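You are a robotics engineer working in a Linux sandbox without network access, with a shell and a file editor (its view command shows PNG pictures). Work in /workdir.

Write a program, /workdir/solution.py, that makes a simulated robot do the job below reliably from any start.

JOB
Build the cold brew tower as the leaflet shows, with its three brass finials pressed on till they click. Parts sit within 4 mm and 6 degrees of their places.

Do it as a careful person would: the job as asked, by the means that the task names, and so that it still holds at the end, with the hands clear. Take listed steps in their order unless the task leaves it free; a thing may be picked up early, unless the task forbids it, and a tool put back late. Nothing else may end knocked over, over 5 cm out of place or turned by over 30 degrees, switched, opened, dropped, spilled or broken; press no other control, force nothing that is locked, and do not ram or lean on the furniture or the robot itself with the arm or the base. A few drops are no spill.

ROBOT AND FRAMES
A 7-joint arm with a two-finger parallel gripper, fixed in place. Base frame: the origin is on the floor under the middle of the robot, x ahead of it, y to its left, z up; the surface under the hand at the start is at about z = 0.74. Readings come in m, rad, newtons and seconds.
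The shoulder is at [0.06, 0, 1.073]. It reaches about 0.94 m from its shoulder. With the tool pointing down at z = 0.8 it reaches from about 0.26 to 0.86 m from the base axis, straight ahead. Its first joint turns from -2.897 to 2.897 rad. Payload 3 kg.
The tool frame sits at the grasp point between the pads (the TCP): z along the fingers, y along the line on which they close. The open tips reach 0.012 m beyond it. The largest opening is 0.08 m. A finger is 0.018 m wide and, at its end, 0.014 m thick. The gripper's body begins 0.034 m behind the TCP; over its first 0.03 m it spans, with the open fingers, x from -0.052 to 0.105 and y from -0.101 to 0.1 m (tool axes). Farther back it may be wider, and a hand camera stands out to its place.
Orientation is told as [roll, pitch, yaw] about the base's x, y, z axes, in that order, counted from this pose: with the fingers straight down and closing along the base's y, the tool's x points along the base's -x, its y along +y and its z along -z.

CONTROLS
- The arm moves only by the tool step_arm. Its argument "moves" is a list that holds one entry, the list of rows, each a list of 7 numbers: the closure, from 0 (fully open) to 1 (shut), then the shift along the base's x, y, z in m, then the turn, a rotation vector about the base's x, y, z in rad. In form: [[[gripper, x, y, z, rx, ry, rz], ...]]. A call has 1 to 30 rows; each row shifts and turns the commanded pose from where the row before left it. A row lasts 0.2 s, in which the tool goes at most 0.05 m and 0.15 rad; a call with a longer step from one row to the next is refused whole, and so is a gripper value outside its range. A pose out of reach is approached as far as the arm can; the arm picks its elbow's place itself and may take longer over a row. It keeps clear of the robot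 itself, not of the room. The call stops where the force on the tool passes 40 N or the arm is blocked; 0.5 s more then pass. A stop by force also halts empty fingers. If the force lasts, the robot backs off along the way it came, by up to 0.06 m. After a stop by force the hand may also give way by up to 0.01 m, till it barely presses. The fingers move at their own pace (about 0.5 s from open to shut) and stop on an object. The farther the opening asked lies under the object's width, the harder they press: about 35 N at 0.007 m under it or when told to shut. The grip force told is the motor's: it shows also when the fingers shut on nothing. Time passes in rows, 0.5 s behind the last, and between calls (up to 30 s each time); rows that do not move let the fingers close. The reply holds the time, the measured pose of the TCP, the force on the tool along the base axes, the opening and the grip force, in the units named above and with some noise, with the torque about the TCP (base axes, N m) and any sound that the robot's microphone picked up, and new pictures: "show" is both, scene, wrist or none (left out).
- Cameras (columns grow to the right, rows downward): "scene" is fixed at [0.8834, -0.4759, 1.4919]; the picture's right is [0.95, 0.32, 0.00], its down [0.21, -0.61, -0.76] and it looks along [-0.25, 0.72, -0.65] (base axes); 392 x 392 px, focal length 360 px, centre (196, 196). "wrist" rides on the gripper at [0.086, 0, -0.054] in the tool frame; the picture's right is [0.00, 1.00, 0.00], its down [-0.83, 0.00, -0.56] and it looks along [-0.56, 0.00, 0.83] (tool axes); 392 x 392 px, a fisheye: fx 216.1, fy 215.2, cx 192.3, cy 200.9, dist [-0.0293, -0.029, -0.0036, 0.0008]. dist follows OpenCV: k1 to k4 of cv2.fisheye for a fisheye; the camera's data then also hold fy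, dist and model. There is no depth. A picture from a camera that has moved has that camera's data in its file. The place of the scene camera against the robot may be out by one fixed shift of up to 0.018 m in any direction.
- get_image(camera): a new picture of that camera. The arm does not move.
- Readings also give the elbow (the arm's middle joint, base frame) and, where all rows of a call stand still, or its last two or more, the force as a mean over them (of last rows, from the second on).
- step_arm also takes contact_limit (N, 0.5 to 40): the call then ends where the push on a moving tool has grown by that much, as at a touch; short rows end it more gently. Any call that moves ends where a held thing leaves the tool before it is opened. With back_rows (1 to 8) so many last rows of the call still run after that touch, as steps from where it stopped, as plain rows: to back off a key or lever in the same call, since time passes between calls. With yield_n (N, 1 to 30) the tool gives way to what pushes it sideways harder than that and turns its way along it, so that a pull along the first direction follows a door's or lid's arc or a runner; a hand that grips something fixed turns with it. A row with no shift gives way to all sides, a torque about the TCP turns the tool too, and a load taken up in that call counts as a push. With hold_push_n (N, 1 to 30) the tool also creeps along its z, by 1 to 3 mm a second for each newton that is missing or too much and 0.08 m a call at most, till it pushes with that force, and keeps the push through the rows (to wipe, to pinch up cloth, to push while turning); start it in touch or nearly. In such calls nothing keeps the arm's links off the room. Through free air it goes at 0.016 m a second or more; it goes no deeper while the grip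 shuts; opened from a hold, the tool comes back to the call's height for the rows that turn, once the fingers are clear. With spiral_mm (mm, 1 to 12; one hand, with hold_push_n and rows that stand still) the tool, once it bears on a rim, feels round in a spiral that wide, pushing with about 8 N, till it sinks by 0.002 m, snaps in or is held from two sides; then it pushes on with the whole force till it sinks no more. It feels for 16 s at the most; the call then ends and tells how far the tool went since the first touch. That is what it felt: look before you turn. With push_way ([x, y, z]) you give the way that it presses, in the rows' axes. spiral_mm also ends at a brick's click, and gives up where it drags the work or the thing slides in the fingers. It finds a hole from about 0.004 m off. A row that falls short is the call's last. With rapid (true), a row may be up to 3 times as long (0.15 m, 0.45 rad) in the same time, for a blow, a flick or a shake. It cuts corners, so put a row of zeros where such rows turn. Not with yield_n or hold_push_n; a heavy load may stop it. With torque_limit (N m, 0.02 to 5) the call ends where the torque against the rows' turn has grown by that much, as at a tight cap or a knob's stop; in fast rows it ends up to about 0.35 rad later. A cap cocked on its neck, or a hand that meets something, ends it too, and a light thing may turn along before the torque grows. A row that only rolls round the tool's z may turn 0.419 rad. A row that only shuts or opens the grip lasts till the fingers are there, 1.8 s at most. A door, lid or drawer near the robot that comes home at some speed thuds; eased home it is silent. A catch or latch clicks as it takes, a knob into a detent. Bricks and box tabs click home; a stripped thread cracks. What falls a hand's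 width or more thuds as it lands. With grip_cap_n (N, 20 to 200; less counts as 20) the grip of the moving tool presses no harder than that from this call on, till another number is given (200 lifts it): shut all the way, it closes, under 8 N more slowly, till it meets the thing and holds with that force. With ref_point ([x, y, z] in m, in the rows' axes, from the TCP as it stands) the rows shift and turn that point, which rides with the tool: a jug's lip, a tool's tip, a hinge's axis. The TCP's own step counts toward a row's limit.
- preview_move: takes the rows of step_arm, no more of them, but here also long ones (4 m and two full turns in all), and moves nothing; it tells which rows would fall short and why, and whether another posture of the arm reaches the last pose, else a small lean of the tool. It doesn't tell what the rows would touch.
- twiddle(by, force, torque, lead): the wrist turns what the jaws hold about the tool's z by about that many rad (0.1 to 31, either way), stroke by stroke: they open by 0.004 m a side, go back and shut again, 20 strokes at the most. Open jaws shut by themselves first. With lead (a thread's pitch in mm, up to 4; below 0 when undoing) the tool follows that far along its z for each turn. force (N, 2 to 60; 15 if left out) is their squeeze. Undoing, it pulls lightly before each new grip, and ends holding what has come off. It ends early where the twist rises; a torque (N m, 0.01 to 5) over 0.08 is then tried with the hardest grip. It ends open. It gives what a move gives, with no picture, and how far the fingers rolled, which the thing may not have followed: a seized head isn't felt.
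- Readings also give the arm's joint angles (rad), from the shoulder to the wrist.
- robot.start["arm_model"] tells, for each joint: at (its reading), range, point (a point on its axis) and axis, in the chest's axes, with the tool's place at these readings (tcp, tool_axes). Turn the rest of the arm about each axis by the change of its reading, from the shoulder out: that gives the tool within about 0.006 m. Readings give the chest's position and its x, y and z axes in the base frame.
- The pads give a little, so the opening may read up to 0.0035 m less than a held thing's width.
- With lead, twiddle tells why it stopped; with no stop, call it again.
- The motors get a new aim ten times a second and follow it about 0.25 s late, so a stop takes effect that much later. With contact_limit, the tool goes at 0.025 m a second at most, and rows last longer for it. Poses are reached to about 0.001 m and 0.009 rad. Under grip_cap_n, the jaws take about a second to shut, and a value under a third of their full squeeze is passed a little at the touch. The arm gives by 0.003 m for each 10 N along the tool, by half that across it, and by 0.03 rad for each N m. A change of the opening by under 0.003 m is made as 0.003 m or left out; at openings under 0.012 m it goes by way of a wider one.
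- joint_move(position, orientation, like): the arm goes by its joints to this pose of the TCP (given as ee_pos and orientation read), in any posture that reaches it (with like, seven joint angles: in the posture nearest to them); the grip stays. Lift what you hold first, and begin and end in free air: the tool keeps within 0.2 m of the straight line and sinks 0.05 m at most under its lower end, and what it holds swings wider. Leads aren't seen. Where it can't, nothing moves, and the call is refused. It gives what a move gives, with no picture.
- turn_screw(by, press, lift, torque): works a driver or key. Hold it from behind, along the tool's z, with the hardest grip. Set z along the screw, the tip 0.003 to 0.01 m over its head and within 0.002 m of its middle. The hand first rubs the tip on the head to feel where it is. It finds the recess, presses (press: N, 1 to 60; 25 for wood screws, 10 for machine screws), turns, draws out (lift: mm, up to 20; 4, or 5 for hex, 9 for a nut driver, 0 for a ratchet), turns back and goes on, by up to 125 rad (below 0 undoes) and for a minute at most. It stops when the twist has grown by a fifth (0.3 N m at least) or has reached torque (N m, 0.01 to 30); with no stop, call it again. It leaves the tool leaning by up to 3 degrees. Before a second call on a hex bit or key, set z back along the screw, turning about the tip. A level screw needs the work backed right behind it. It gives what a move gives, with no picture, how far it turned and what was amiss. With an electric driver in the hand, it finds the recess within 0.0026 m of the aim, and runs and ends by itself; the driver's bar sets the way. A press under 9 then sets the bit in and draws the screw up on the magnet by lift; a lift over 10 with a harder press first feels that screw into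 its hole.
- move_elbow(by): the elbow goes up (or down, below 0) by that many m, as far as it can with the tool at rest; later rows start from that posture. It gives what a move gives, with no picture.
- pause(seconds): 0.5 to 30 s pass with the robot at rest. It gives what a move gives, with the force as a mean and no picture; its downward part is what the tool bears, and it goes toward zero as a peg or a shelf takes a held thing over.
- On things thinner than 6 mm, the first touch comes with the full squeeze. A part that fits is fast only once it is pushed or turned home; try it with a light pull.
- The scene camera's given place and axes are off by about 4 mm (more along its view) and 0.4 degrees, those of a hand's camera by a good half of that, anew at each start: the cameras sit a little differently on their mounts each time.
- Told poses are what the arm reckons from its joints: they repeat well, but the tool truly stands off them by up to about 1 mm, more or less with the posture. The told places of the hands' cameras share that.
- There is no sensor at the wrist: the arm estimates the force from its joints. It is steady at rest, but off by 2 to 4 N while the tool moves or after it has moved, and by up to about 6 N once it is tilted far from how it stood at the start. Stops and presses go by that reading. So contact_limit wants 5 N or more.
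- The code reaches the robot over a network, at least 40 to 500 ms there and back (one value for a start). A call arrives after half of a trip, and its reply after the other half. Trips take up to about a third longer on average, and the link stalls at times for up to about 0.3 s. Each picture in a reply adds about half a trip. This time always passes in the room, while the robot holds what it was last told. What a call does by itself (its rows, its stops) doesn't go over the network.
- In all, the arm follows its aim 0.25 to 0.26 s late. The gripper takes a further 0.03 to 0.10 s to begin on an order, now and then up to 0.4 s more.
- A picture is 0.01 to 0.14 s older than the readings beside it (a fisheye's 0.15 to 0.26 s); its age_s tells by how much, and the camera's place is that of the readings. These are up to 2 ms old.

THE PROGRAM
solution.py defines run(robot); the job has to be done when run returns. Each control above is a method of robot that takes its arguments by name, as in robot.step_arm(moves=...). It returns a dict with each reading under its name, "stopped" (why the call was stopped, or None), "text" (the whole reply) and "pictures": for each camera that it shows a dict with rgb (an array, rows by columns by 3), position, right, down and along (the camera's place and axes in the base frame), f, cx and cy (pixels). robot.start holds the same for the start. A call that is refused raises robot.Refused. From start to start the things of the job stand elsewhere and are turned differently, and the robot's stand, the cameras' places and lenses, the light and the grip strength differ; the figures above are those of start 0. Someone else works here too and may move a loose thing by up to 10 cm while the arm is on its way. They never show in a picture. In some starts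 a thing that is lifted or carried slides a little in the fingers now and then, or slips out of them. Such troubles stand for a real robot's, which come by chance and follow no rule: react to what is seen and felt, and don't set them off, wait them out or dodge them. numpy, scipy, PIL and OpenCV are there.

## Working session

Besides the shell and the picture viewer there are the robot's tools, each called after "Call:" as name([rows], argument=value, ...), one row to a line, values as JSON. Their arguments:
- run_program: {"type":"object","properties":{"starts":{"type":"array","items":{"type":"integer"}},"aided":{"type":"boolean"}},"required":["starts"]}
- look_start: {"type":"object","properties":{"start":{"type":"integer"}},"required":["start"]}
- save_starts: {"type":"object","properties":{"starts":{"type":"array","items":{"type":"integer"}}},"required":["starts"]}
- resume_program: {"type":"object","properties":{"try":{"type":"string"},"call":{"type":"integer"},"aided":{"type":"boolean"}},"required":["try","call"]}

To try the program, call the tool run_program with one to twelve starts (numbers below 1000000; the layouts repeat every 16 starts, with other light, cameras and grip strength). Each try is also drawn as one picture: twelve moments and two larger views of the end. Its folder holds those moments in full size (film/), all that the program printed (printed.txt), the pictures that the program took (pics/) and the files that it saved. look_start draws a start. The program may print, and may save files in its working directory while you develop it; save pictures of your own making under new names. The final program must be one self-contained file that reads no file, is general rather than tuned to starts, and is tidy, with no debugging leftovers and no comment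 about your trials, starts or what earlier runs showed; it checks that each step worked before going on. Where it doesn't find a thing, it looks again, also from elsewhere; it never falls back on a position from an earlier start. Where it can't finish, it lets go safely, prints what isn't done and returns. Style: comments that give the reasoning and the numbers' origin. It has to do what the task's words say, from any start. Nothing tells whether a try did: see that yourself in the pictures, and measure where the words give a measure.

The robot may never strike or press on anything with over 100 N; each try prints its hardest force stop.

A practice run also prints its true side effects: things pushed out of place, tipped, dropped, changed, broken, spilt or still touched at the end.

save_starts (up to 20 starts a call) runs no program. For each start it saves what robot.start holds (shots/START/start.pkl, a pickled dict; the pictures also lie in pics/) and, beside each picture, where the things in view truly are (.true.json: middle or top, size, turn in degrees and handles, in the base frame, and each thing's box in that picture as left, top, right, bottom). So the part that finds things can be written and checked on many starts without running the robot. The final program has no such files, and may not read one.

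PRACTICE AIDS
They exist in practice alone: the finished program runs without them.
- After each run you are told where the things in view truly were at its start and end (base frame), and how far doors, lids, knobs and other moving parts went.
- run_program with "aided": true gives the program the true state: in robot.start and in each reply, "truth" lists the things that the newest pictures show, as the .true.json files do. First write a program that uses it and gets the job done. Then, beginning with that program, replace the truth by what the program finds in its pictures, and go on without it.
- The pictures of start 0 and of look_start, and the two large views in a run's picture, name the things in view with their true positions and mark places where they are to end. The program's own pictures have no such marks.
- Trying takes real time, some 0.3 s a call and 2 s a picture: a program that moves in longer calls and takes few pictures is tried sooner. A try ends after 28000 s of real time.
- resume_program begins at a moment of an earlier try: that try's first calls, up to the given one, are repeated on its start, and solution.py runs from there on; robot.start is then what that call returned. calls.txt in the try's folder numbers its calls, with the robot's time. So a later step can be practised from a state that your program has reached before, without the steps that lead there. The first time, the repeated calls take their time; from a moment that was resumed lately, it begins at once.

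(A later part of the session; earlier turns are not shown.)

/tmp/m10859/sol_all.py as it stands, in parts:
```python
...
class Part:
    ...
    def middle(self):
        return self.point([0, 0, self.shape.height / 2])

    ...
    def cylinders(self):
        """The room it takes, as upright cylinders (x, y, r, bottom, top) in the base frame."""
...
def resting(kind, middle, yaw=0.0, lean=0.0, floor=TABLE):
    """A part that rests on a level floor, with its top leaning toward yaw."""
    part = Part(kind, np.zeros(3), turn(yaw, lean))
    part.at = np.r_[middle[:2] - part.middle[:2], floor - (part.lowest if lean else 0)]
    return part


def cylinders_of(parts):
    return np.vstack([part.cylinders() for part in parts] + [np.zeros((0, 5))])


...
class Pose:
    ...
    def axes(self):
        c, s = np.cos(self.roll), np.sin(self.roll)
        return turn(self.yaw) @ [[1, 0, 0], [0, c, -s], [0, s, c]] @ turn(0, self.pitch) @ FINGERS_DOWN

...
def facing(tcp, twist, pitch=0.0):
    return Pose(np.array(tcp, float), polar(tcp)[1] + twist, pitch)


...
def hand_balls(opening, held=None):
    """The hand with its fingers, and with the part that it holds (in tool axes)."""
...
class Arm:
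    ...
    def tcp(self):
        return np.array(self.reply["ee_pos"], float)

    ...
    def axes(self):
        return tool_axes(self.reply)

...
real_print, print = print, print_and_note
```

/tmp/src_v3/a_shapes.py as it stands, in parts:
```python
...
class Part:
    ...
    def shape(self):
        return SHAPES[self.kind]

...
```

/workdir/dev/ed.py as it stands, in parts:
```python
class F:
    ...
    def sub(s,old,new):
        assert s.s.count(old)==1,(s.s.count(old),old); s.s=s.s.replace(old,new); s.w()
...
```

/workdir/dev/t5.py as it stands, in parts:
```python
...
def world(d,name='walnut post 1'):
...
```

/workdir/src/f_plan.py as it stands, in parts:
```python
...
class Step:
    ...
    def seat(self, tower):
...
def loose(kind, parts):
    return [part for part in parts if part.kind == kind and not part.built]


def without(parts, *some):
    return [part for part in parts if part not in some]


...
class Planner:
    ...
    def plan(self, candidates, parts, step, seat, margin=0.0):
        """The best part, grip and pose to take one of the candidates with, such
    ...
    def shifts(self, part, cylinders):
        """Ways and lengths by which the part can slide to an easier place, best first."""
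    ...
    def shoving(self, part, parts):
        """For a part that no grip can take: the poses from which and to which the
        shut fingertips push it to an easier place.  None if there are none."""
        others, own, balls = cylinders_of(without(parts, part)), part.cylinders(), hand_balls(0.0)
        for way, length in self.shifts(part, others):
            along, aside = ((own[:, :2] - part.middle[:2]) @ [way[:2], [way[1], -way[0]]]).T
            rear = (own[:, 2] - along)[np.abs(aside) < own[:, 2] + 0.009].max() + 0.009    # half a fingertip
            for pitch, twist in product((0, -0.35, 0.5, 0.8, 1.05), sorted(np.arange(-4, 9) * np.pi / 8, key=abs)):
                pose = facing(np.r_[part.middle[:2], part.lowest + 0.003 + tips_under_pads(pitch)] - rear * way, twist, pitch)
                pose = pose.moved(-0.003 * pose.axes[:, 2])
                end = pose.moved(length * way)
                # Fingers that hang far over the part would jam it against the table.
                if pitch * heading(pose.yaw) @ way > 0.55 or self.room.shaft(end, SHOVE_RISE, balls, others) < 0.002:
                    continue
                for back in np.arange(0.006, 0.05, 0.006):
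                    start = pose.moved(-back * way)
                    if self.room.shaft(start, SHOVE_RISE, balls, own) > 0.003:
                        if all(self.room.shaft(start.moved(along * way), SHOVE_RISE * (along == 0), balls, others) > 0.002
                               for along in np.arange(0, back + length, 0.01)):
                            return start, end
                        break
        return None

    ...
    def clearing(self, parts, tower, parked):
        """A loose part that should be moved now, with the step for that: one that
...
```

```bash
cd /workdir; cat dev/t45.py; cat dev/mc2.py; cat dev/ed.py; cat dev/devlog.py
```

```text
from t5 import *
B=world('/workdir/runs/039_start110','needle'); P=B.planner
f=loose('needle',B.parts)[0]; n=resting('needle',np.array([.499,.489,0]),.67,np.pi/2); f.at,f.axes,f.racked=n.at,n.axes,False
others=cylinders_of(without(B.parts,f)); own=f.cylinders(); balls=hand_balls(0.); base=B.tower['base']
print([(p.kind,np.round(p.at,3)) for p in B.parts if not p.built], distance_to(own[:,:2],base.cylinders()).min()-.005)
sh=P.shifts(f,others); print([(round(np.arctan2(w[1],w[0]),2),l) for w,l in sh])
way=heading(.67+np.pi/2)
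for s in (-.04,-.02,0,.02,.04):
  best=[]
  for pitch,twist in product((0,-.35,.3,.5,.8,1.05),np.arange(-4,9)*np.pi/8):
    for back in (.018,.024,.03):
        pose=facing(np.r_[f.middle[:2],TABLE+.003+tips_under_pads(pitch)]+s*heading(.67)-back*way,twist,pitch); pose=pose.moved(-.003*pose.axes[:,2])
        if pose.possible(): best.append((round(min(B.room.shaft(pose,.08,balls,others),B.room.shaft(pose,.08,balls,own)),4),pitch,round(twist,2),back,round(pitch*heading(pose.yaw)@way,2)))
  print(s,[tuple(map(float,b)) for b in sorted(best)[::-1][:3]])
"""mc2.py half n 'step;step' spread : as mc.py, with shoves"""
from mc import *
def recover2(B,step,p,rng):
    log=[]
    for k in range(4):
        ok,out=recover(B,step); log+=out
        if ok or p not in B.parts: return ok,log
        t=time.time(); s=B.planner.shoving(p,B.parts)
        if s is None: return False,log+['NOSHOVE %.0fs'%(time.time()-t)]
        pose,end=s; stroke=end.tcp-pose.tcp; L=np.linalg.norm(stroke); log.append('shove %.2f p%.1f %.0fs'%(L,pose.pitch,time.time()-t))
        n=resting(p.kind,p.middle+stroke*(1-.015/L),p.yaw+rng.normal(0,.3),p.lean); p.at,p.axes=n.at,n.axes
    return False,log
def case2(d,name,i,spread):
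    B=world(d,name); step=[s for s in B.steps if s.name==name][0]
    rng=np.random.default_rng([int(d.split('start')[1]),len(name),i,7]); base=B.tower['base']
    pl=B.planner.plan(loose(step.kind,B.parts),B.parts,step,step.seat(B.tower)); p=pl[0] if pl else loose(step.kind,B.parts)[0]
    while True:
        at=p.at+(base.at-p.at)*rng.uniform(0,.8)+heading(rng.uniform(0,7))*rng.uniform(*spread)
        n=resting(p.kind,at,rng.uniform(0,7),rng.choice(p.shape.lies) if p.shape.lies else 0)
        a,b=n.cylinders(),cylinders_of(without(B.parts,p))
        gap=(np.hypot(a[:,None,0]-b[:,0],a[:,None,1]-b[:,1])-a[:,None,2]-b[:,2])[:,b[:,3]<TABLE+.05]
        if gap.min()>0 and B.room.from_edge(n.middle[None])[0]>.01 and B.room.from_leaflet(n.middle[None])[0]>.03: break
    p.at,p.axes,p.racked=n.at,n.axes,False
    return B,step,p,rng
if __name__=='__main__':
    half,n,names=int(sys.argv[1]),int(sys.argv[2]),sys.argv[3].split(';'); spread=eval(sys.argv[4]) if len(sys.argv)>4 else (.0,.08)
    only=open('/tmp/only.txt').read() if len(sys.argv)>5 else None
    for d in RUNS[half:16:2]:
        for name in names:
            for i in range(n):
                if only and '%s %s %d'%(d[-11:],name,i) not in only: continue
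                B,step,p,rng=case2(d,name,i,spread); t=time.time(); base=B.tower['base']
                desc='r %.2f dbase %.2f rel %.1f'%(polar(p.middle)[0],apart(p.middle,base.at),wrap(p.yaw-polar(p.middle)[1]))
                ok,out=recover2(B,step,p,rng)
                print('OK  ' if ok else 'FAIL',d[-11:],name,i,desc,'t %.0f'%(time.time()-t),out,flush=True)
class F:
    def __init__(s,name): s.p=name if '/' in name else __import__('glob').glob('/workdir/src/%s_*.py'%name)[0]; s.s=open(s.p).read()
    def sub(s,old,new):
        assert s.s.count(old)==1,(s.s.count(old),old); s.s=s.s.replace(old,new); s.w()
    def between(s,a,b,new):
        i=s.s.index(a); j=s.s.index(b,i) if b else len(s.s); s.s=s.s[:i]+new+s.s[j:]; s.w()
    def w(s): open(s.p,'w').write(s.s)


class Dev:
    def __init__(self):
        self.lines, self.said, self.pending, self.truth = [], 0, None, None
        self.log, self.clock, self.calls, self.states, self.sizes = [], 0, 0, {}, []
        np.set_printoptions(suppress=True, precision=3, linewidth=200)

    def note(self, *words):
        if self.sizes:
            words, self.sizes = words + ("servo", *self.sizes), []
        line = " ".join(map(str, ["%5.0f" % self.clock, *[np.round(w, 4) if isinstance(w, float) else w for w in words]]))
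        if "again close" in line and self.truth:
            t = min(self.truth, key=lambda t: np.linalg.norm(np.subtract(t["centre"], words[2])))
            line += " T %s %s %s" % (t["name"].split()[-1], t["centre"], t.get("tilt"))
        self.lines.append(line)
        if LOUD or (any(k in line for k in ("!!", "SLID")) and not DROPS and "snap" not in line and "left the tool" not in line):
            self.said += 1
            if self.said < 9: real_print(line[:125])

    def hand(self, tag, b, view, fits, found):
        tcp, axes = b.arm.tcp, b.arm.axes
        self.fit(tag, view, in_room(b.last_seen, tcp, axes), in_room(found, tcp, axes), 0.0, b.parts, turn(b.arm.pose.yaw))
        self.lines[-1] += " pts " + str([round(float(f[0])) for f in fits])
        if np.linalg.norm((found.at - b.last_seen.at)[::2]) > 1e-6:
            self.note("SLID", found.kind, tag, (found.at - b.last_seen.at) * 1e3, [round(float(f[0])) for f in fits])

    def call(self, arm, rows, guard):
        r = arm.reply
        self.clock = r["clock"]
        if r.get("truth"):
            self.truth = r["truth"]["things"] if isinstance(r["truth"], dict) else r["truth"]
            self.log.append(("truth", self.clock, self.truth))
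        self.reply = {k: v for k, v in r.items() if k not in ("pictures", "truth")}
        self.log.append(("call", self.reply, guard, np.sum(rows, 0)))
        known = {"stopped", "text", "clock", "ee_pos", "orientation", "ft_force", "mean force", "wrist_torque", "opening",
                 "finger_force", "joint angles", "elbow", "pictures", "truth", "chest position", "chest axes",
                 "joints allow a turn about the tool's z of", "stops so far", "hardest press of base, trunk or arm so far"}
        extra = {k: v for k, v in r.items() if k not in known and not k.startswith('stopped')}
        if extra or (r["stopped"] and "contact_limit" not in guard):
            self.note("  !!", r["stopped"], extra, np.round(r["joint angles"], 2))

    def fit(self, tag, view, before, after, support, others, frame=np.eye(3)):
        pack = lambda p: (p.kind, p.at.copy(), p.axes.copy())
        self.log.append(("fit", tag, np.array(view.picture["position"]), self.reply, pack(before), pack(after), support,
                         [pack(o) for o in others]))
        rot = Rotation.from_matrix(after.axes @ before.axes.T).as_rotvec() @ frame
        self.note("  %-6s %-13s sup %.2f d" % (tag, after.kind, support), np.round((after.at - before.at) @ frame * 1e3, 1), np.round(rot * 1e3))

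    def rated(self, rated):
        best = sorted(rated, key=lambda r: -r[0])[:4]
        self.note("  rated", *["%.0f/%.2f(%.3f %.3f %.3f y%.2f l%.2f)" % (m, f[1], *f[0].middle, f[0].yaw, f[0].lean) for m, f in best])

    def drop(self, b, step):
        """Practice: let the part go somewhere along its carry, to try the recovery."""
        if step.place or not DROPS.get(step.name):
            return
        low, high = DROPS[step.name].pop(0)
        self.pending = [np.random.default_rng(int(abs(b.arm.tcp[0]) * 1e6)).integers(low, high + 1), b]

    def dropping(self, thing, k):
        rows, (n, b) = np.array(k["moves"][0]), self.pending
        if b.held is None:
            self.pending = None
            return thing(**k)
        if len(rows) < n + 2 and "contact_limit" not in k:
            self.pending[0] = max(n - len(rows), 0)
            return thing(**k)
        self.pending = None
        if "contact_limit" in k:
            return thing(**k)
        rows = rows[:n + 2]
        rows[-2:, 0] = 1 - (b.held.shape.width + 0.008) / FULL_OPENING
        first = thing(moves=[rows.tolist() + [[rows[-1, 0], 0, 0, 0.02, 0, 0, 0]]])
        reply = dict(thing(moves=[[[1.0, 0, 0, 0, 0, 0, 0]] * 3]))
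        self.note("  !! DROP", b.held.kind, n, in_room(b.held, np.array(first["ee_pos"]), tool_axes(first)).at - 0.02 * UP, first.get("heard"), reply["opening"])
        reply["stopped"] = "the held thing left the tool"
        return reply

    def trace(self, size):
        self.sizes.append(round(size * 1e3, 1))

    def wrap(self, robot):
        dev = self
        self.__init__()

        class Counting:
            def __getattr__(_, name):
                thing = getattr(robot, name)
                if not callable(thing) or name == "Refused":
                    return thing

                def call(**k):
                    reply = dev.dropping(thing, k) if dev.pending and name == "step_arm" else thing(**k)
                    dev.calls += 1
                    return reply
                return call
        return Counting()

    def checkpoint(self, b, name):
        import pickle
        pack = lambda p: (p.kind, p.at.copy(), p.axes.copy(), p.built, p.racked)
        index = lambda p: [i for i, q in enumerate(b.parts) if q is p][0]
        self.states[name] = dict(calls=self.calls, mount=b.mount, parts=[pack(p) for p in b.parts],
                                 tower={k: index(p) for k, p in b.tower.items()}, parked=[index(p) for p in b.parked if p in b.parts],
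                                 arm=(b.arm.closure, b.arm.aim_tcp, b.arm.aim_axes))
        self.states["room"] = (b.room.cells[0, 0], b.room.inland.astype(np.float16), b.room.leaflet and pack(b.room.leaflet))
        pickle.dump(self.states, open("states.pkl", "wb"))
        self.note("=== %s (call %d)" % (name, self.calls))
        return name == STOP_AT

    def restore(self, b):
        import pickle
        if not RESUME:
            return False
        self.states = pickle.load(open("/workdir/runs/%s/states.pkl" % RESUME[0], "rb"))
        s = self.states[RESUME[1]]
        self.calls, b.mount, b.parts = s["calls"], s["mount"], [Part(*p) for p in s["parts"]]
        b.tower, b.parked = {k: b.parts[i] for k, i in s["tower"].items()}, [b.parts[i] for i in s["parked"]]
        b.arm.closure, b.arm.aim_tcp, b.arm.aim_axes = s["arm"]; b.changed = len(b.tower) == 1
        corner, inland, leaflet = self.states["room"]
        b.room = Room.__new__(Room); b.room.caution = 0
        x, y = np.meshgrid(*[np.arange(len(inland)) * CELL] * 2)
        b.room.cells, b.room.inland, b.room.leaflet = np.stack([x, y, 0 * x], -1) + corner, inland.astype(np.float32), leaflet and Part(*leaflet)
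        return True

    def save(self, builder):
        import pickle
        pickle.dump((builder.mount, self.log), open("log.pkl", "wb"))
        open("notes.txt", "w").write("\n".join(self.lines) + "\n")
        print("built", len(builder.tower), "clicks", builder.arm.clicks)


def print_and_note(*words, print=print):
    DEV.lines.append("PRINT " + " ".join(map(str, words)))
    if not (DROPS and "slipped" in str(words)): print(*words)


DEV, LOUD, DROPS = Dev(), False, {}
real_print, print = print, print_and_note
```

```bash
cd /workdir; cp -r src dev/src_v7b_backup; cd dev; cat > /tmp/e.py <<'EOF'
from ed import F
f=F('f')
f.sub('''        """For a part that no grip can take: the poses from which and to which the
        shut fingertips push it to an easier place.  None if there are none."""
        others, own, balls = cylinders_of(without(parts, part)), part.cylinders(), hand_balls(0.0)
        for way, length in self.shifts(part, others):
            along, aside = ((own[:, :2] - part.middle[:2]) @ [way[:2], [way[1], -way[0]]]).T
''','''        """For a part that no grip can take: the poses from which and to which the
        shut fingertips push it to an easier place.  If its middle is out of their
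        reach, a lying part is swung round by one end.  None if there are none."""
        others, own, balls = cylinders_of(without(parts, part)), part.cylinders(), hand_balls(0.0)
        for share, (way, length) in product((0, 0.35, -0.35) if part.lying else (0,), self.shifts(part, others)):
            if share and abs(way @ part.axes[:, 2]) > 0.5:
                continue
            touch = (part.middle + share * part.shape.height * part.axes[:, 2])[:2]
            along, aside = ((own[:, :2] - touch) @ [way[:2], [way[1], -way[0]]]).T
''')
f.sub("pose = facing(np.r_[part.middle[:2], part.lowest","pose = facing(np.r_[touch, part.lowest")
EOF
python3 /tmp/e.py 2>&1 || (cp /tmp/e.py ./e_.py; python3 e_.py); cat > t46.py <<'EOF'
from mc2 import *
B=world('/workdir/runs/039_start110','needle'); P=B.planner
step=[s for s in B.steps if s.name=='needle'][0]
f=loose('needle',B.parts)[0]; n=resting('needle',np.array([.499,.489,0]),.67,np.pi/2); f.at,f.axes,f.racked=n.at,n.axes,False
print(f.shape.height)
for k in range(4):
    t=time.time(); pl=P.plan([f],B.parts,step,step.seat(B.tower)); print('plan',pl and (pl[1],pl[2].twist),time.time()-t)
    if pl: break
    c=P.clearing(B.parts,B.tower,B.parked); print('clearing',c and (c[0].kind,c[1].place.middle),time.time()-t)
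    if c: break
    s=P.shoving(f,B.parts); print(s and (s[0].tcp,s[1].tcp,s[0].twist,s[0].pitch),time.time()-t)
    if not s: break
    # quasi-static rod push
    a,b=s[0].tcp[:2].copy(),s[1].tcp[:2].copy(); tip=(s[0].axes[:,2]*.009)[:2]; a+=tip; b+=tip
    m,y=f.middle[:2].copy(),f.yaw; L=f.shape.height
    for u in np.linspace(0,1,200):
        p=a+(b-a)*u; ax=np.array([np.cos(y),np.sin(y)]); nn=np.array([-ax[1],ax[0]]); nn*=np.sign(nn@(b-a))
        d=(p-m)@nn+.009+.003; s_=(p-m)@ax
        if d>0 and abs(s_)<L/2+.005:
            c2=(L/4)**2; v=d/(1+s_**2/c2); m+=v*nn; y+=v*s_/c2*np.sign(ax[0]*nn[1]-ax[1]*nn[0])
    n=resting('needle',np.r_[m,0],y,np.pi/2); f.at,f.axes=n.at,n.axes; print('now',m,y)
EOF
OMP_NUM_THREADS=1 python3 t46.py; git -C /workdir status 2>/dev/null | head -1; sed -n '/def shoving/,/return None/p' ../src/f_plan.py
```

```text
Traceback (most recent call last):
  File "/tmp/e.py", line 1, in <module>
    from ed import F
ModuleNotFoundError: No module named 'ed'
0.105
plan None 0.06699728965759277
clearing None 1.0033507347106934
(array([0.549, 0.5  , 0.758]), array([0.492, 0.533, 0.758]), np.float64(1.1845182019933955), 0.5) 4.005785226821899
now [0.482 0.497] 1.576071232630975
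plan None 0.11992502212524414
clearing ('needle', array([0.303, 0.489, 0.745])) 0.3083209991455078
    def shoving(self, part, parts):
        """For a part that no grip can take: the poses from which and to which the
        shut fingertips push it to an easier place.  If its middle is out of their
        reach, a lying part is swung round by one end.  None if there are none."""
        others, own, balls = cylinders_of(without(parts, part)), part.cylinders(), hand_balls(0.0)
        for share, (way, length) in product((0, 0.35, -0.35) if part.lying else (0,), self.shifts(part, others)):
            if share and abs(way @ part.axes[:, 2]) > 0.5:
                continue
            touch = (part.middle + share * part.shape.height * part.axes[:, 2])[:2]
            along, aside = ((own[:, :2] - touch) @ [way[:2], [way[1], -way[0]]]).T
            rear = (own[:, 2] - along)[np.abs(aside) < own[:, 2] + 0.009].max() + 0.009    # half a fingertip
            for pitch, twist in product((0, -0.35, 0.5, 0.8, 1.05), sorted(np.arange(-4, 9) * np.pi / 8, key=abs)):
                pose = facing(np.r_[touch, part.lowest + 0.003 + tips_under_pads(pitch)] - rear * way, twist, pitch)
                pose = pose.moved(-0.003 * pose.axes[:, 2])
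                end = pose.moved(length * way)
                # Fingers that hang far over the part would jam it against the table.
                if pitch * heading(pose.yaw) @ way > 0.55 or self.room.shaft(end, SHOVE_RISE, balls, others) < 0.002:
                    continue
                for back in np.arange(0.006, 0.05, 0.006):
                    start = pose.moved(-back * way)
                    if self.room.shaft(start, SHOVE_RISE, balls, own) > 0.003:
                        if all(self.room.shaft(start.moved(along * way), SHOVE_RISE * (along == 0), balls, others) > 0.002
                               for along in np.arange(0, back + length, 0.01)):
                            return start, end
                        break
        return None
```

```bash
cd /workdir; grep -n -A45 "=== needle" runs/039_start111/notes.txt | cut -c1-170; python3 dev/fits.py /workdir/runs/039_start111 needle placed,free
```

```text
326: 1057 === needle (call 448)
327- 1057 plan needle r 0.75 twist 0.00 pitch 0.00 lower 0.00
328- 1065   locate needle        sup 0.66 d [-1.1 -0.2 -0. ] [0. 0. 0.]
329- 1067   locate needle        sup 0.82 d [ 0.  -0.2 -0. ] [0. 0. 0.]
330- 1072 gripped needle 0.0094 31.3 servo 0.8
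331- 1072   ref    needle        sup 0.71 d [ 0.6 -0.   0.5] [ 0.  0. -0.]
332- 1089   hand   needle        sup 0.00 d [-0.  -1.1  0. ] [0. 0. 0.] pts [8, 8, 5, 0]
333- 1089   hover  water glass   sup 0.57 d [-0.2 -0.1  0.3] [0. 0. 0.]
334- 1091 miss [ 0.377  0.029 72.999] servo 0.4
335- 1095 down  [ 0.126 -0.375 26.801] [-0.6, 0.5, -1.1]
336- 1096   hand   needle        sup 0.00 d [ 0.   0.4 -0. ] [0. 0. 0.] pts [5, 5, 3, -1]
337- 1096   hover  water glass   sup 0.64 d [-0.1  0.1  0.3] [0. 0. 0.]
338- 1098 miss [-0.113 -0.171 17.4  ] servo 0.2
339- 1101 down stopped in row 14: [-0.387  0.151  0.1  ] [-1.4, -2.2, 0.3]
340- 1102   touch  needle        sup 0.00 d [ 0.  -0.3  0. ] [0. 0. 0.] pts [5, 5, 2, -3]
341- 1108   placed needle        sup 0.49 d [0.3 0.9 0.1] [-0.  0.  0.]
342- 1108   free   needle        sup 0.73 d [0.1 0.1 2.4] [-20. 103.   0.]
343-PRINT needle: the needle does not sit flat
344- 1108 plan needle r 0.53 twist 0.00 pitch 0.00 lower 0.00
345- 1110   locate needle        sup 0.61 d [0.3 0.6 0. ] [0. 0. 0.]
346- 1112   locate needle        sup 0.61 d [0.4 0.4 0. ] [0. 0. 0.]
347- 1120 gripped needle 0.0094 31.9 servo 0.5
348- 1120   ref    needle        sup 0.47 d [-0.2 -0.9 -0.5] [ 0. -0.  0.]
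349- 1129   hand   needle        sup 0.00 d [ 0.  -0.8 -0.9] [ 0.  0. -0.] pts [2, 2, 3, -1]
350- 1129 SLID needle hand [ 0.07  -0.818  0.877] [2, 2, 3, -1]
351- 1129   hover  water glass   sup 0.61 d [-0.3  0.1  0.4] [0. 0. 0.]
352- 1131 miss [-0.563 -0.134 72.219] servo 0.6
353- 1134 down  [ 0.237 -0.335 26.719] [-1.7, -1.7, -2.4]
354- 1135   hand   needle        sup 0.00 d [0. 0. 0.] [0. 0. 0.] pts [4, 5, 2, -3]
355- 1135   hover  water glass   sup 0.66 d [ 0.3 -0.   0.6] [0. 0. 0.]
356- 1138 miss [ 0.115 -0.007 18.119] servo 0.9 0.1
357- 1142 down stopped in row 14: [0.363 0.354 1.425] [1.5, 1.1, -0.7]
358- 1142   touch  needle        sup 0.00 d [ 0.  -0.3  0. ] [0. 0. 0.] pts [2, 5, 2, -4]
359- 1148   placed needle        sup 0.39 d [ 0.1 -1.1 -0. ] [ 1.  0. -0.]
360- 1148   free   needle        sup 0.73 d [0.  0.2 2.6] [33. 89.  0.]
361-PRINT needle: the needle does not sit flat
362- 1148 plan needle r 0.53 twist 0.00 pitch 0.00 lower 0.00
363- 1151   locate needle        sup 0.66 d [-0.1  0.8 -0. ] [0. 0. 0.]
364- 1153   locate needle        sup 0.69 d [-0.1 -0.9 -0. ] [0. 0. 0.]
365- 1161 gripped needle 0.0094 31.9 servo 0.5
366- 1161   ref    needle        sup 0.39 d [-0.3 -1.6 -0.4] [ 0. -0. -0.]
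367- 1170   hand   needle        sup 0.00 d [-0.  -0.7  0. ] [0. 0. 0.] pts [3, 3, 1, 0]
368- 1170   hover  water glass   sup 0.59 d [-0.4 -1.4  0.2] [0. 0. 0.]
369- 1174 miss [ 0.16  -0.182 72.506] servo 1.0 0.2
370- 1177 down  [ 0.458 -0.282 27.506] [0.4, -1.0, -1.0]
371- 1178   hand   needle        sup 0.00 d [-0. -0.  0.] [0. 0. 0.] pts [2, 2, 1, -3]
6
```

View /tmp/f.png

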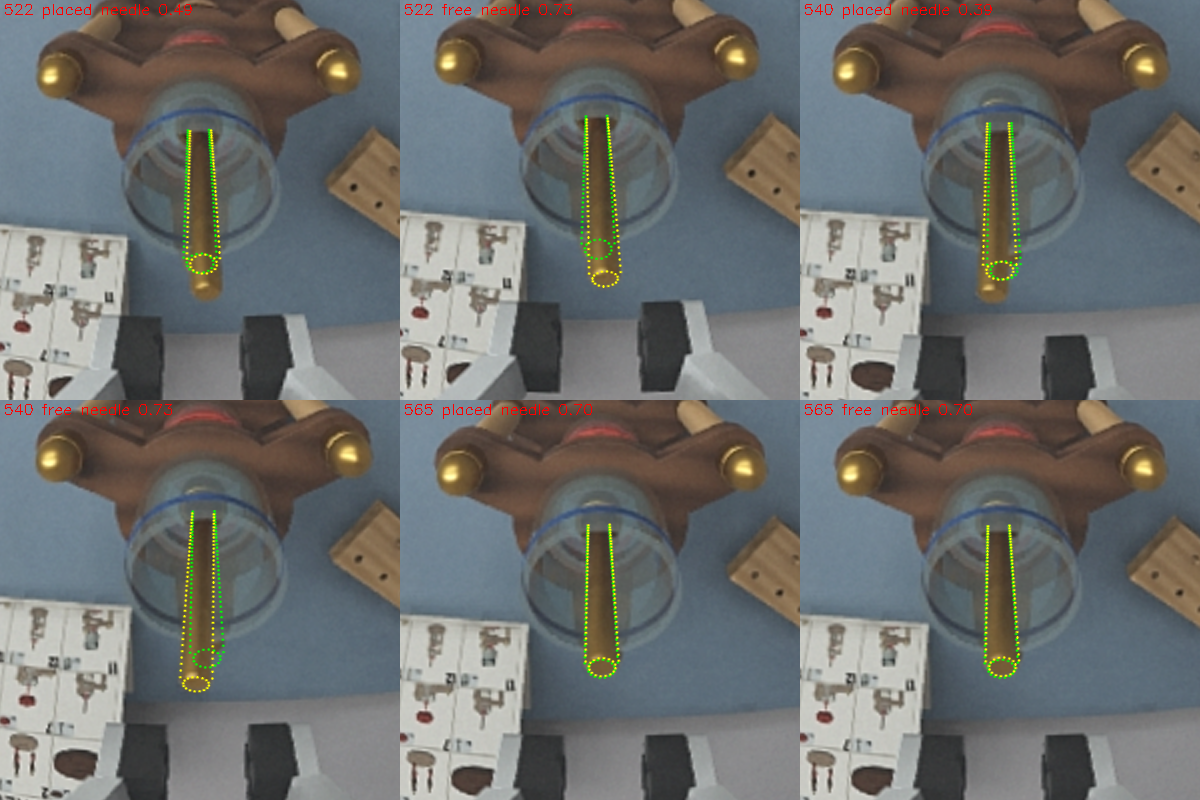

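```bash
cd /workdir; sed -n 371,420p runs/039_start111/notes.txt | cut -c1-170; cat src/a_shapes.py
```

```text
 1178   hand   needle        sup 0.00 d [-0. -0.  0.] [0. 0. 0.] pts [2, 2, 1, -3]
 1178   hover  water glass   sup 0.64 d [0.  0.  0.4] [0. 0. 0.]
 1186 miss [-0.08  -0.159 17.605] servo 0.4 0.6 0.6 0.4 0.4 0.2
 1190 down stopped in row 13: [0.284 0.602 2.505] [0.2, -0.9, 0.7]
 1191   touch  needle        sup 0.00 d [-0.  -0.5  0. ] [0. 0. 0.] pts [3, 3, 2, -3]
 1196   placed needle        sup 0.70 d [-0.5  0.2 -0.2] [-0. -0. -0.]
 1196   free   needle        sup 0.70 d [-0.1  0.1  0.1] [-2. -9. -0.]
 1196 === blue lid (call 512)
 1196 plan blue lid r 0.57 twist 0.00 pitch 0.00 lower 0.00
 1200 elbow 0.0298 0.0027 [-0.029 -0.023  0.035 -0.007 -0.01   0.006  0.003] [-0.229  0.072  0.4  ] None
 1206   locate blue lid      sup 0.79 d [-0.4 -0.5 -0.7] [0. 0. 0.]
 1209   locate blue lid      sup 0.66 d [ 0.4  0.6 -0. ] [0. 0. 0.]
 1212 gripped blue lid 0.057 31.7 servo 0.4
 1212   ref    blue lid      sup 0.63 d [ 0.3 -0.9 -0. ] [ 0. -3.  0.]
 1230   hand   blue lid      sup 0.00 d [ 0.  -0.9  0. ] [0. 0. 0.] pts [71, 71, 67, 65]
 1230   hover  water glass   sup 0.63 d [-0.2  0.   0.6] [0. 0. 0.]
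 1230   rod    needle        sup 0.64 d [ 0.  0. -0.] [-2.  1. -0.]
 1234 miss [-0.203 -0.505 43.805] servo 1.0 0.5
 1236 down  [-0.535  0.502 17.505] [-1.4, -0.3, -1.9]
 1237   hand   blue lid      sup 0.00 d [ 0.  -0.3  0. ] [0. 0. 0.] pts [61, 61, 57, 57]
 1237   hover  water glass   sup 0.60 d [ 0.2 -0.2  0.5] [0. 0. 0.]
 1244 miss [-0.259  0.223  8.903] servo 0.9 0.7 0.4 0.4 0.3
 1247 down stopped in row 10: [0.141 0.323 0.003] [0.3, -2.8, 0.2]
 1248   touch  blue lid      sup 0.00 d [0.  0.3 0. ] [0. 0. 0.] pts [59, 59, 56, 53]
 1253   placed blue lid      sup 0.76 d [ 0.5 -0.1 -0.3] [ 0. -0.  0.]
 1253   free   blue lid      sup 0.79 d [ 0.8 -0.1 -0.6] [ 2. -8.  0.]
 1257   locate base          sup 0.52 d [ 0.   1.1 -0.3] [0. 0. 4.]
PRINT The tower is built.
"""Build the cold brew tower in the order of the leaflet.

The wrist camera maps the table and is calibrated on the round base.  Every
part then goes through the same cycle: look, grip, measure it in the hand,
measure its seat, lower it under a force guard, check the depth, let go and
look again.  Lengths are in metres, angles in radians, all in the base frame.
"""
from dataclasses import dataclass, replace
from functools import cached_property
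from itertools import chain, product

import cv2
import numpy as np
from scipy.optimize import least_squares
from scipy.spatial.transform import Rotation

TABLE = 0.74                             # height of the table top
SHOULDER = np.array([0.06, 0.0, 1.073])
UP = np.array([0.0, 0.0, 1.0])
THIRDS = np.arange(3) * 2 * np.pi / 3    # the tower has three-fold symmetry


class Trouble(Exception):
    """A step did not work; the text says what was seen or felt."""


def turn(yaw=0.0, pitch=0.0):
    """Rotation by pitch about y, then by yaw about z."""
    c, s, cp, sp = np.cos(yaw), np.sin(yaw), np.cos(pitch), np.sin(pitch)
    return np.array([[c * cp, -s, c * sp], [s * cp, c, s * sp], [-sp, 0, cp]])


def heading(angle):
    angle = np.asarray(angle, float)
    return np.stack([np.cos(angle), np.sin(angle), 0 * angle], -1)


def wrap(angle, period=2 * np.pi):
    return (angle + period / 2) % period - period / 2


def polar(point):
    """Distance and azimuth of a point from the shoulder's upright axis."""
    dx, dy = point[0] - SHOULDER[0], point[1] - SHOULDER[1]
    return np.hypot(dx, dy), np.arctan2(dy, dx)


def apart(a, b):
    return np.hypot(a[0] - b[0], a[1] - b[1])


# --------------------------------------------------------------------------
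# The kit.  Sizes are measured from close wrist pictures of each part and from
# the jaws' opening on it.  A part's frame has its origin under its middle.
# --------------------------------------------------------------------------

SPACING = 0.0015    # between outline points: about 3 px at working distance
PITCH = 0.068       # radius of the circle on which the three posts stand
PIN = 0.0049        # radius of pins, tenons and the valve needle
POST = 0.0094       # radius of a post's wooden body


def ring(r, z, x=0.0, y=0.0):
    """Points and tangents of a level circle."""
    angles = np.linspace(0, 2 * np.pi, int(np.clip(2 * np.pi * r / SPACING, 16, 140)), False)
    return heading(angles) * r + [x, y, z], heading(angles + np.pi / 2)


def segment(a, b):
    a, b = np.array(a, float), np.array(b, float)
    length = np.linalg.norm(b - a)
    count = int(np.clip(length / SPACING, 3, 40))
    along = (np.arange(count)[:, None] + 0.5) / count
    return a + along * (b - a), np.tile((b - a) / length, (count, 1))


@dataclass
class Shape:
    """What a kind of part looks like, what room it takes and how it is held."""
    height: float
    solid: list          # upright cylinders (x, y, r, bottom, top)
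    edges: list = ()     # sharp edges, as (points, tangents)
    walls: list = ()     # cylinders (x, y, r, bottom, top) seen by their sides
    domes: list = ()     # half balls (x, y, r, z of the middle)
    width: float = 0.0   # between the pads
    tips: float = 0.0    # height of the fingertips over the part's foot
    clear: bool = False  # glass hides nothing behind it
    lies: tuple = ()     # the leans at which it can lie on its side; flat parts do not
    fallen: object = None    # the shape that it then shows, if that is another

    @property
    def overlap(self):
        """How far the fingers reach down it, and so how far it can slide and still be held."""
        return self.height - self.tips

    @property
    def radius(self):
        return max(np.hypot(x, y) + r for x, y, r, _, _ in self.solid)

    def outline(self, eye):
        """Points and tangents of all edges and silhouettes seen from eye."""
        curves = list(self.edges)
        for x, y, r, bottom, top in self.walls:
            toward = np.arctan2(eye[1] - y, eye[0] - x)
            if apart(eye, (x, y)) > 1.3 * r:
                aside = np.arccos(r / apart(eye, (x, y)))
                for side in heading([toward - aside, toward + aside]) * r + [x, y, 0]:
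                    curves.append(segment(side + bottom * UP, side + top * UP))
        for x, y, r, z in self.domes:
            sight = eye - [x, y, z]
            distance = np.linalg.norm(sight)
            axes = np.linalg.svd(sight[None])[2][[1, 2, 0]]
            points, tangents = ring(r * np.sqrt(1 - (r / distance) ** 2), 0)
            points = points @ axes + sight * (r / distance) ** 2
            upper = points[:, 2] > 0
            curves.append((points[upper] + [x, y, z], tangents[upper] @ axes))
        return np.vstack([c[0] for c in curves]), np.vstack([c[1] for c in curves])


def post_shape(tenon, sleeve, shoulder, top):
    """A wooden body with a tenon or a brass sleeve below and a chamfered pin on top."""
    walls = [(0, 0, POST, tenon, shoulder), (0, 0, PIN, shoulder, top - 0.0015)]
    rings = {(POST, tenon), (POST, sleeve), (POST, shoulder), (PIN, shoulder), (PIN, top - 0.0015), (0.0034, top)}
    if tenon:
        walls.append((0, 0, PIN, 0.001, tenon))
        rings.add((PIN, 0.001))
    return Shape(top, walls + [(0, 0, 0.0034, 0, top)], [ring(*size) for size in sorted(rings)], walls,
                 width=2 * POST, tips=shoulder - 0.018, lies=(np.pi / 2,))


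def lid_shape(r, hole):
    """A flange of 9 mm on a plug; the fingertips stay just over the flange's edge."""
    flange = (0, 0, r, 0.007, 0.016)
    edges = [ring(r, 0.016), ring(r, 0.007), ring(hole, 0.016), ring(r - 0.004, 0), ring(hole, 0)]
    return Shape(0.016, [flange, (0, 0, r - 0.004, 0, 0.007)], edges, [flange], width=2 * r, tips=0.0075)


def glass_shape(r, height, band, foot):
    """A glass with walls of 3 mm and a coloured band, maybe on a narrower foot, onto
    which it can tip when it lies.  Seen through both walls it is all but opaque."""
    body, under = (0, 0, r, foot, height), [(0, 0, 0.022, 0, foot)] * (foot > 0)
    glass = Shape(height, [body, *under], [ring(r, band - 0.0022), ring(r, band + 0.0022), ring(r, height), ring(r - 0.003, height)],
                  [body], width=2 * r, tips=max(height - 0.038, foot + 0.005), clear=True,
                  lies=(np.pi / 2, *(np.arctan2(foot, r - 0.022) for _ in under)))
    bottoms = [ring(radius, bottom) for _, _, radius, bottom, _ in glass.solid]
    return replace(glass, fallen=replace(glass, edges=glass.edges + bottoms, walls=glass.solid, clear=False))


def filter_shape():
    """A disc with a stem.  The disc's lower edge is lost in its shadow unless it lies."""
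    shape = Shape(0.080, [(0, 0, 0.0185, 0, 0.0048), (0, 0, 0.004, 0, 0.080)],
                  [ring(0.0185, 0.0048), ring(0.004, 0.0048), ring(0.0038, 0.080)], [(0, 0, 0.004, 0.005, 0.079)],
                  width=0.008, tips=0.056, lies=(1.76,))
    return replace(shape, fallen=replace(shape, edges=shape.edges + [ring(0.0185, 0)]))


def shelf_shape():
    """A ring with three arms 30 mm wide, each with a hole for a pin."""
    top, outer, half = 0.012, 0.0405, 0.015
    edges, solid = [ring(0.0235, top)], [(0, 0, outer, 0, top)]
    rim, rim_tangents = ring(outer, top)
    bare = np.abs(wrap(np.arctan2(rim[:, 1], rim[:, 0]), THIRDS[1])) > 0.45
    edges.append((rim[bare], rim_tangents[bare]))
    for way, across in zip(heading(THIRDS), heading(THIRDS + np.pi / 2)):
        end, end_tangents = ring(half, top, *way[:2] * (PITCH - 0.0006))
        beyond = end @ way > PITCH
        edges += [ring(0.006, top, *way[:2] * PITCH), (end[beyond], end_tangents[beyond])]
        for side in (-half * across + top * UP, half * across + top * UP):
            edges.append(segment(side + outer * way, side + PITCH * way))
        solid += [(*way[:2] * r, half, 0, top) for r in (0.043, 0.055, PITCH)]
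    return Shape(top, solid, edges, width=2 * half, tips=0.002)


# Places in the rack's frame: walnut posts and needle in one row at 50 mm,
# beech posts in a second row between them.  z is each part's foot.
RACK_PLACES = ([("walnut post", (x, 0.025, 0.008)) for x in (0.025, -0.025, -0.075)]
               + [("beech post", (x, -0.025, 0.024)) for x in (0.05, 0.0, -0.05)]
               + [("needle", (0.075, 0.025, 0.006))])
RACK_CORNERS = np.array([[x * 0.1, y * 0.05, 0.024] for x, y in ((1, 1), (-1, 1), (-1, -1), (1, -1))])

SHAPES = {
    "base": Shape(0.026, [(0, 0, 0.09, 0.004, 0.026)],
                  [ring(0.09, 0.026), ring(0.09, 0.004), ring(0.03, 0.026)]
                  + [ring(0.0052, 0.026, *way[:2] * PITCH) for way in heading(THIRDS)]),
    "rack": Shape(0.024, [(x, y, r, 0, 0.024)    # its box, filled with ever smaller cylinders
                          for r, xs, ys in ((0.051, np.linspace(-0.05, 0.05, 5), (0,)), (0.026, (-0.075, 0.075), (-0.025, 0, 0.025)),
                                            (0.011, (-0.091, 0.091), (-0.041, 0.041))) for x in xs for y in ys],
                  [segment(RACK_CORNERS[i - 1], RACK_CORNERS[i]) for i in range(4)]),
    "walnut post": post_shape(0.016, 0.016, 0.136, 0.162),
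    "beech post": post_shape(0.0, 0.015, 0.100, 0.122),
    "needle": Shape(0.105, [(0, 0, PIN, 0.0023, 0.104), (0, 0, 0.003, 0, 0.105)], [ring(0.0039, 0.105), ring(PIN, 0.0023)],
                    [(0, 0, PIN, 0.0023, 0.104)], width=2 * PIN, tips=0.075, lies=(np.pi / 2,)),
    "coaster": Shape(0.016, [(0, 0, 0.0289, 0, 0.016)],
                     [ring(0.0289, 0.016), ring(0.026, 0.016), ring(0.0289, 0.0013)],
                     [(0, 0, 0.0289, 0.001, 0.016)], width=0.058, tips=0.006),
    "carafe": glass_shape(0.025, 0.072, 0.058, 0.0),
    "grounds glass": glass_shape(0.027, 0.056, 0.046, 0.02),
    "water glass": glass_shape(0.029, 0.075, 0.065, 0.02),
    "white lid": lid_shape(0.025, 0.0079),
    "red lid": lid_shape(0.027, 0.0064),
    "blue lid": lid_shape(0.029, 0.0064),
    "filter": filter_shape(),
    "finial": Shape(0.024, [(0, 0, 0.0098, 0, 0.012), (0, 0, 0.0067, 0, 0.0205), (0, 0, 0.002, 0, 0.023)],
                    [ring(0.0098, 0.0013)], [(0, 0, 0.0098, 0.001, 0.012)], [(0, 0, 0.0095, 0.0138)],
                    width=0.0196, tips=0.002, lies=(np.pi / 2,)),
    "shelf": shelf_shape(),
    "leaflet": Shape(0.26, [(0, 0, 0, 0, 0)]),
}
PERIODS = {"base": THIRDS[1], "shelf": THIRDS[1], "rack": np.pi, "leaflet": 2 * np.pi}    # all else is round


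@dataclass(eq=False)
class Part:
    """One thing on the table and where it is believed to be."""
    kind: str
    at: np.ndarray
    axes: np.ndarray
    built: bool = False     # it is a part of the tower
    racked: bool = False    # it stands in the rack
    shape: Shape = None

    def __post_init__(self):
        self.shape = self.shape or SHAPES[self.kind]

    @property
    def yaw(self):
        return np.arctan2(-self.axes[0, 1], self.axes[1, 1])

    @property
    def lean(self):
        return np.arccos(np.clip(self.axes[2, 2], -1, 1))

    @property
    def lying(self):
        return self.lean > 0.3

    @property
    def looks(self):
        return self.lying and self.shape.fallen or self.shape

    @property
    def middle(self):
        return self.point([0, 0, self.shape.height / 2])

    @property
    def lowest(self):
        _, _, r, bottom, top = np.array(self.shape.solid, float).T
        return self.at[2] + (np.minimum(bottom * self.axes[2, 2], top * self.axes[2, 2]) - r * np.sin(self.lean)).min()

    def point(self, local):
        return self.at + np.asarray(local, float) @ self.axes.T

    def cylinders(self):
        """The room it takes, as upright cylinders (x, y, r, bottom, top) in the base frame."""
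        if self.lying:    # a row of them along its axis
            row = np.array([(x, y, z, r) for x, y, r, bottom, top in self.shape.solid
                            for z in np.linspace(bottom, top, 2 + int((top - bottom) / max(r, 0.008)))])
            middles, radii = self.point(row[:, :3]), row[:, 3]
            return np.c_[middles[:, :2], radii, middles[:, 2] - radii, middles[:, 2] + radii]
        solid = np.array(self.shape.solid, float)
        middles = self.point(np.c_[solid[:, :2], solid[:, 3:].mean(1)])
        half = (solid[:, 4] - solid[:, 3]) / 2
        return np.c_[middles[:, :2], solid[:, 2], middles[:, 2] - half, middles[:, 2] + half]


def resting(kind, middle, yaw=0.0, lean=0.0, floor=TABLE):
    """A part that rests on a level floor, with its top leaning toward yaw."""
    part = Part(kind, np.zeros(3), turn(yaw, lean))
    part.at = np.r_[middle[:2] - part.middle[:2], floor - (part.lowest if lean else 0)]
    return part


def cylinders_of(parts):
    return np.vstack([part.cylinders() for part in parts] + [np.zeros((0, 5))])


def distance_to(points, cylinders):
    """From each point to the nearest of the cylinders, as seen from above."""
    x, y, r, _, _ = cylinders.T
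    return (np.hypot(points[:, :1] - x, points[:, 1:2] - y) - r).min(1)


def as_one(group):
    """Upright parts that move together, as one part in the place of the first."""
    first, whole = group[0], Shape(0.0, [], [], [], [])
    for part in (part for part in group if not part.shape.clear):
        at, axes = (part.at - first.at) @ first.axes, first.axes.T @ part.axes
        whole.edges += [(at + points @ axes.T, tangents @ axes.T) for points, tangents in part.shape.edges]
        for all_of_them, own in ((whole.solid, part.shape.solid), (whole.walls, part.shape.walls)):
            all_of_them += [(*(at + axes @ [x, y, 0])[:2], r, at[2] + bottom, at[2] + top) for x, y, r, bottom, top in own]
    whole.height = max(cylinder[4] for cylinder in whole.solid)
    return replace(first, shape=whole)
```

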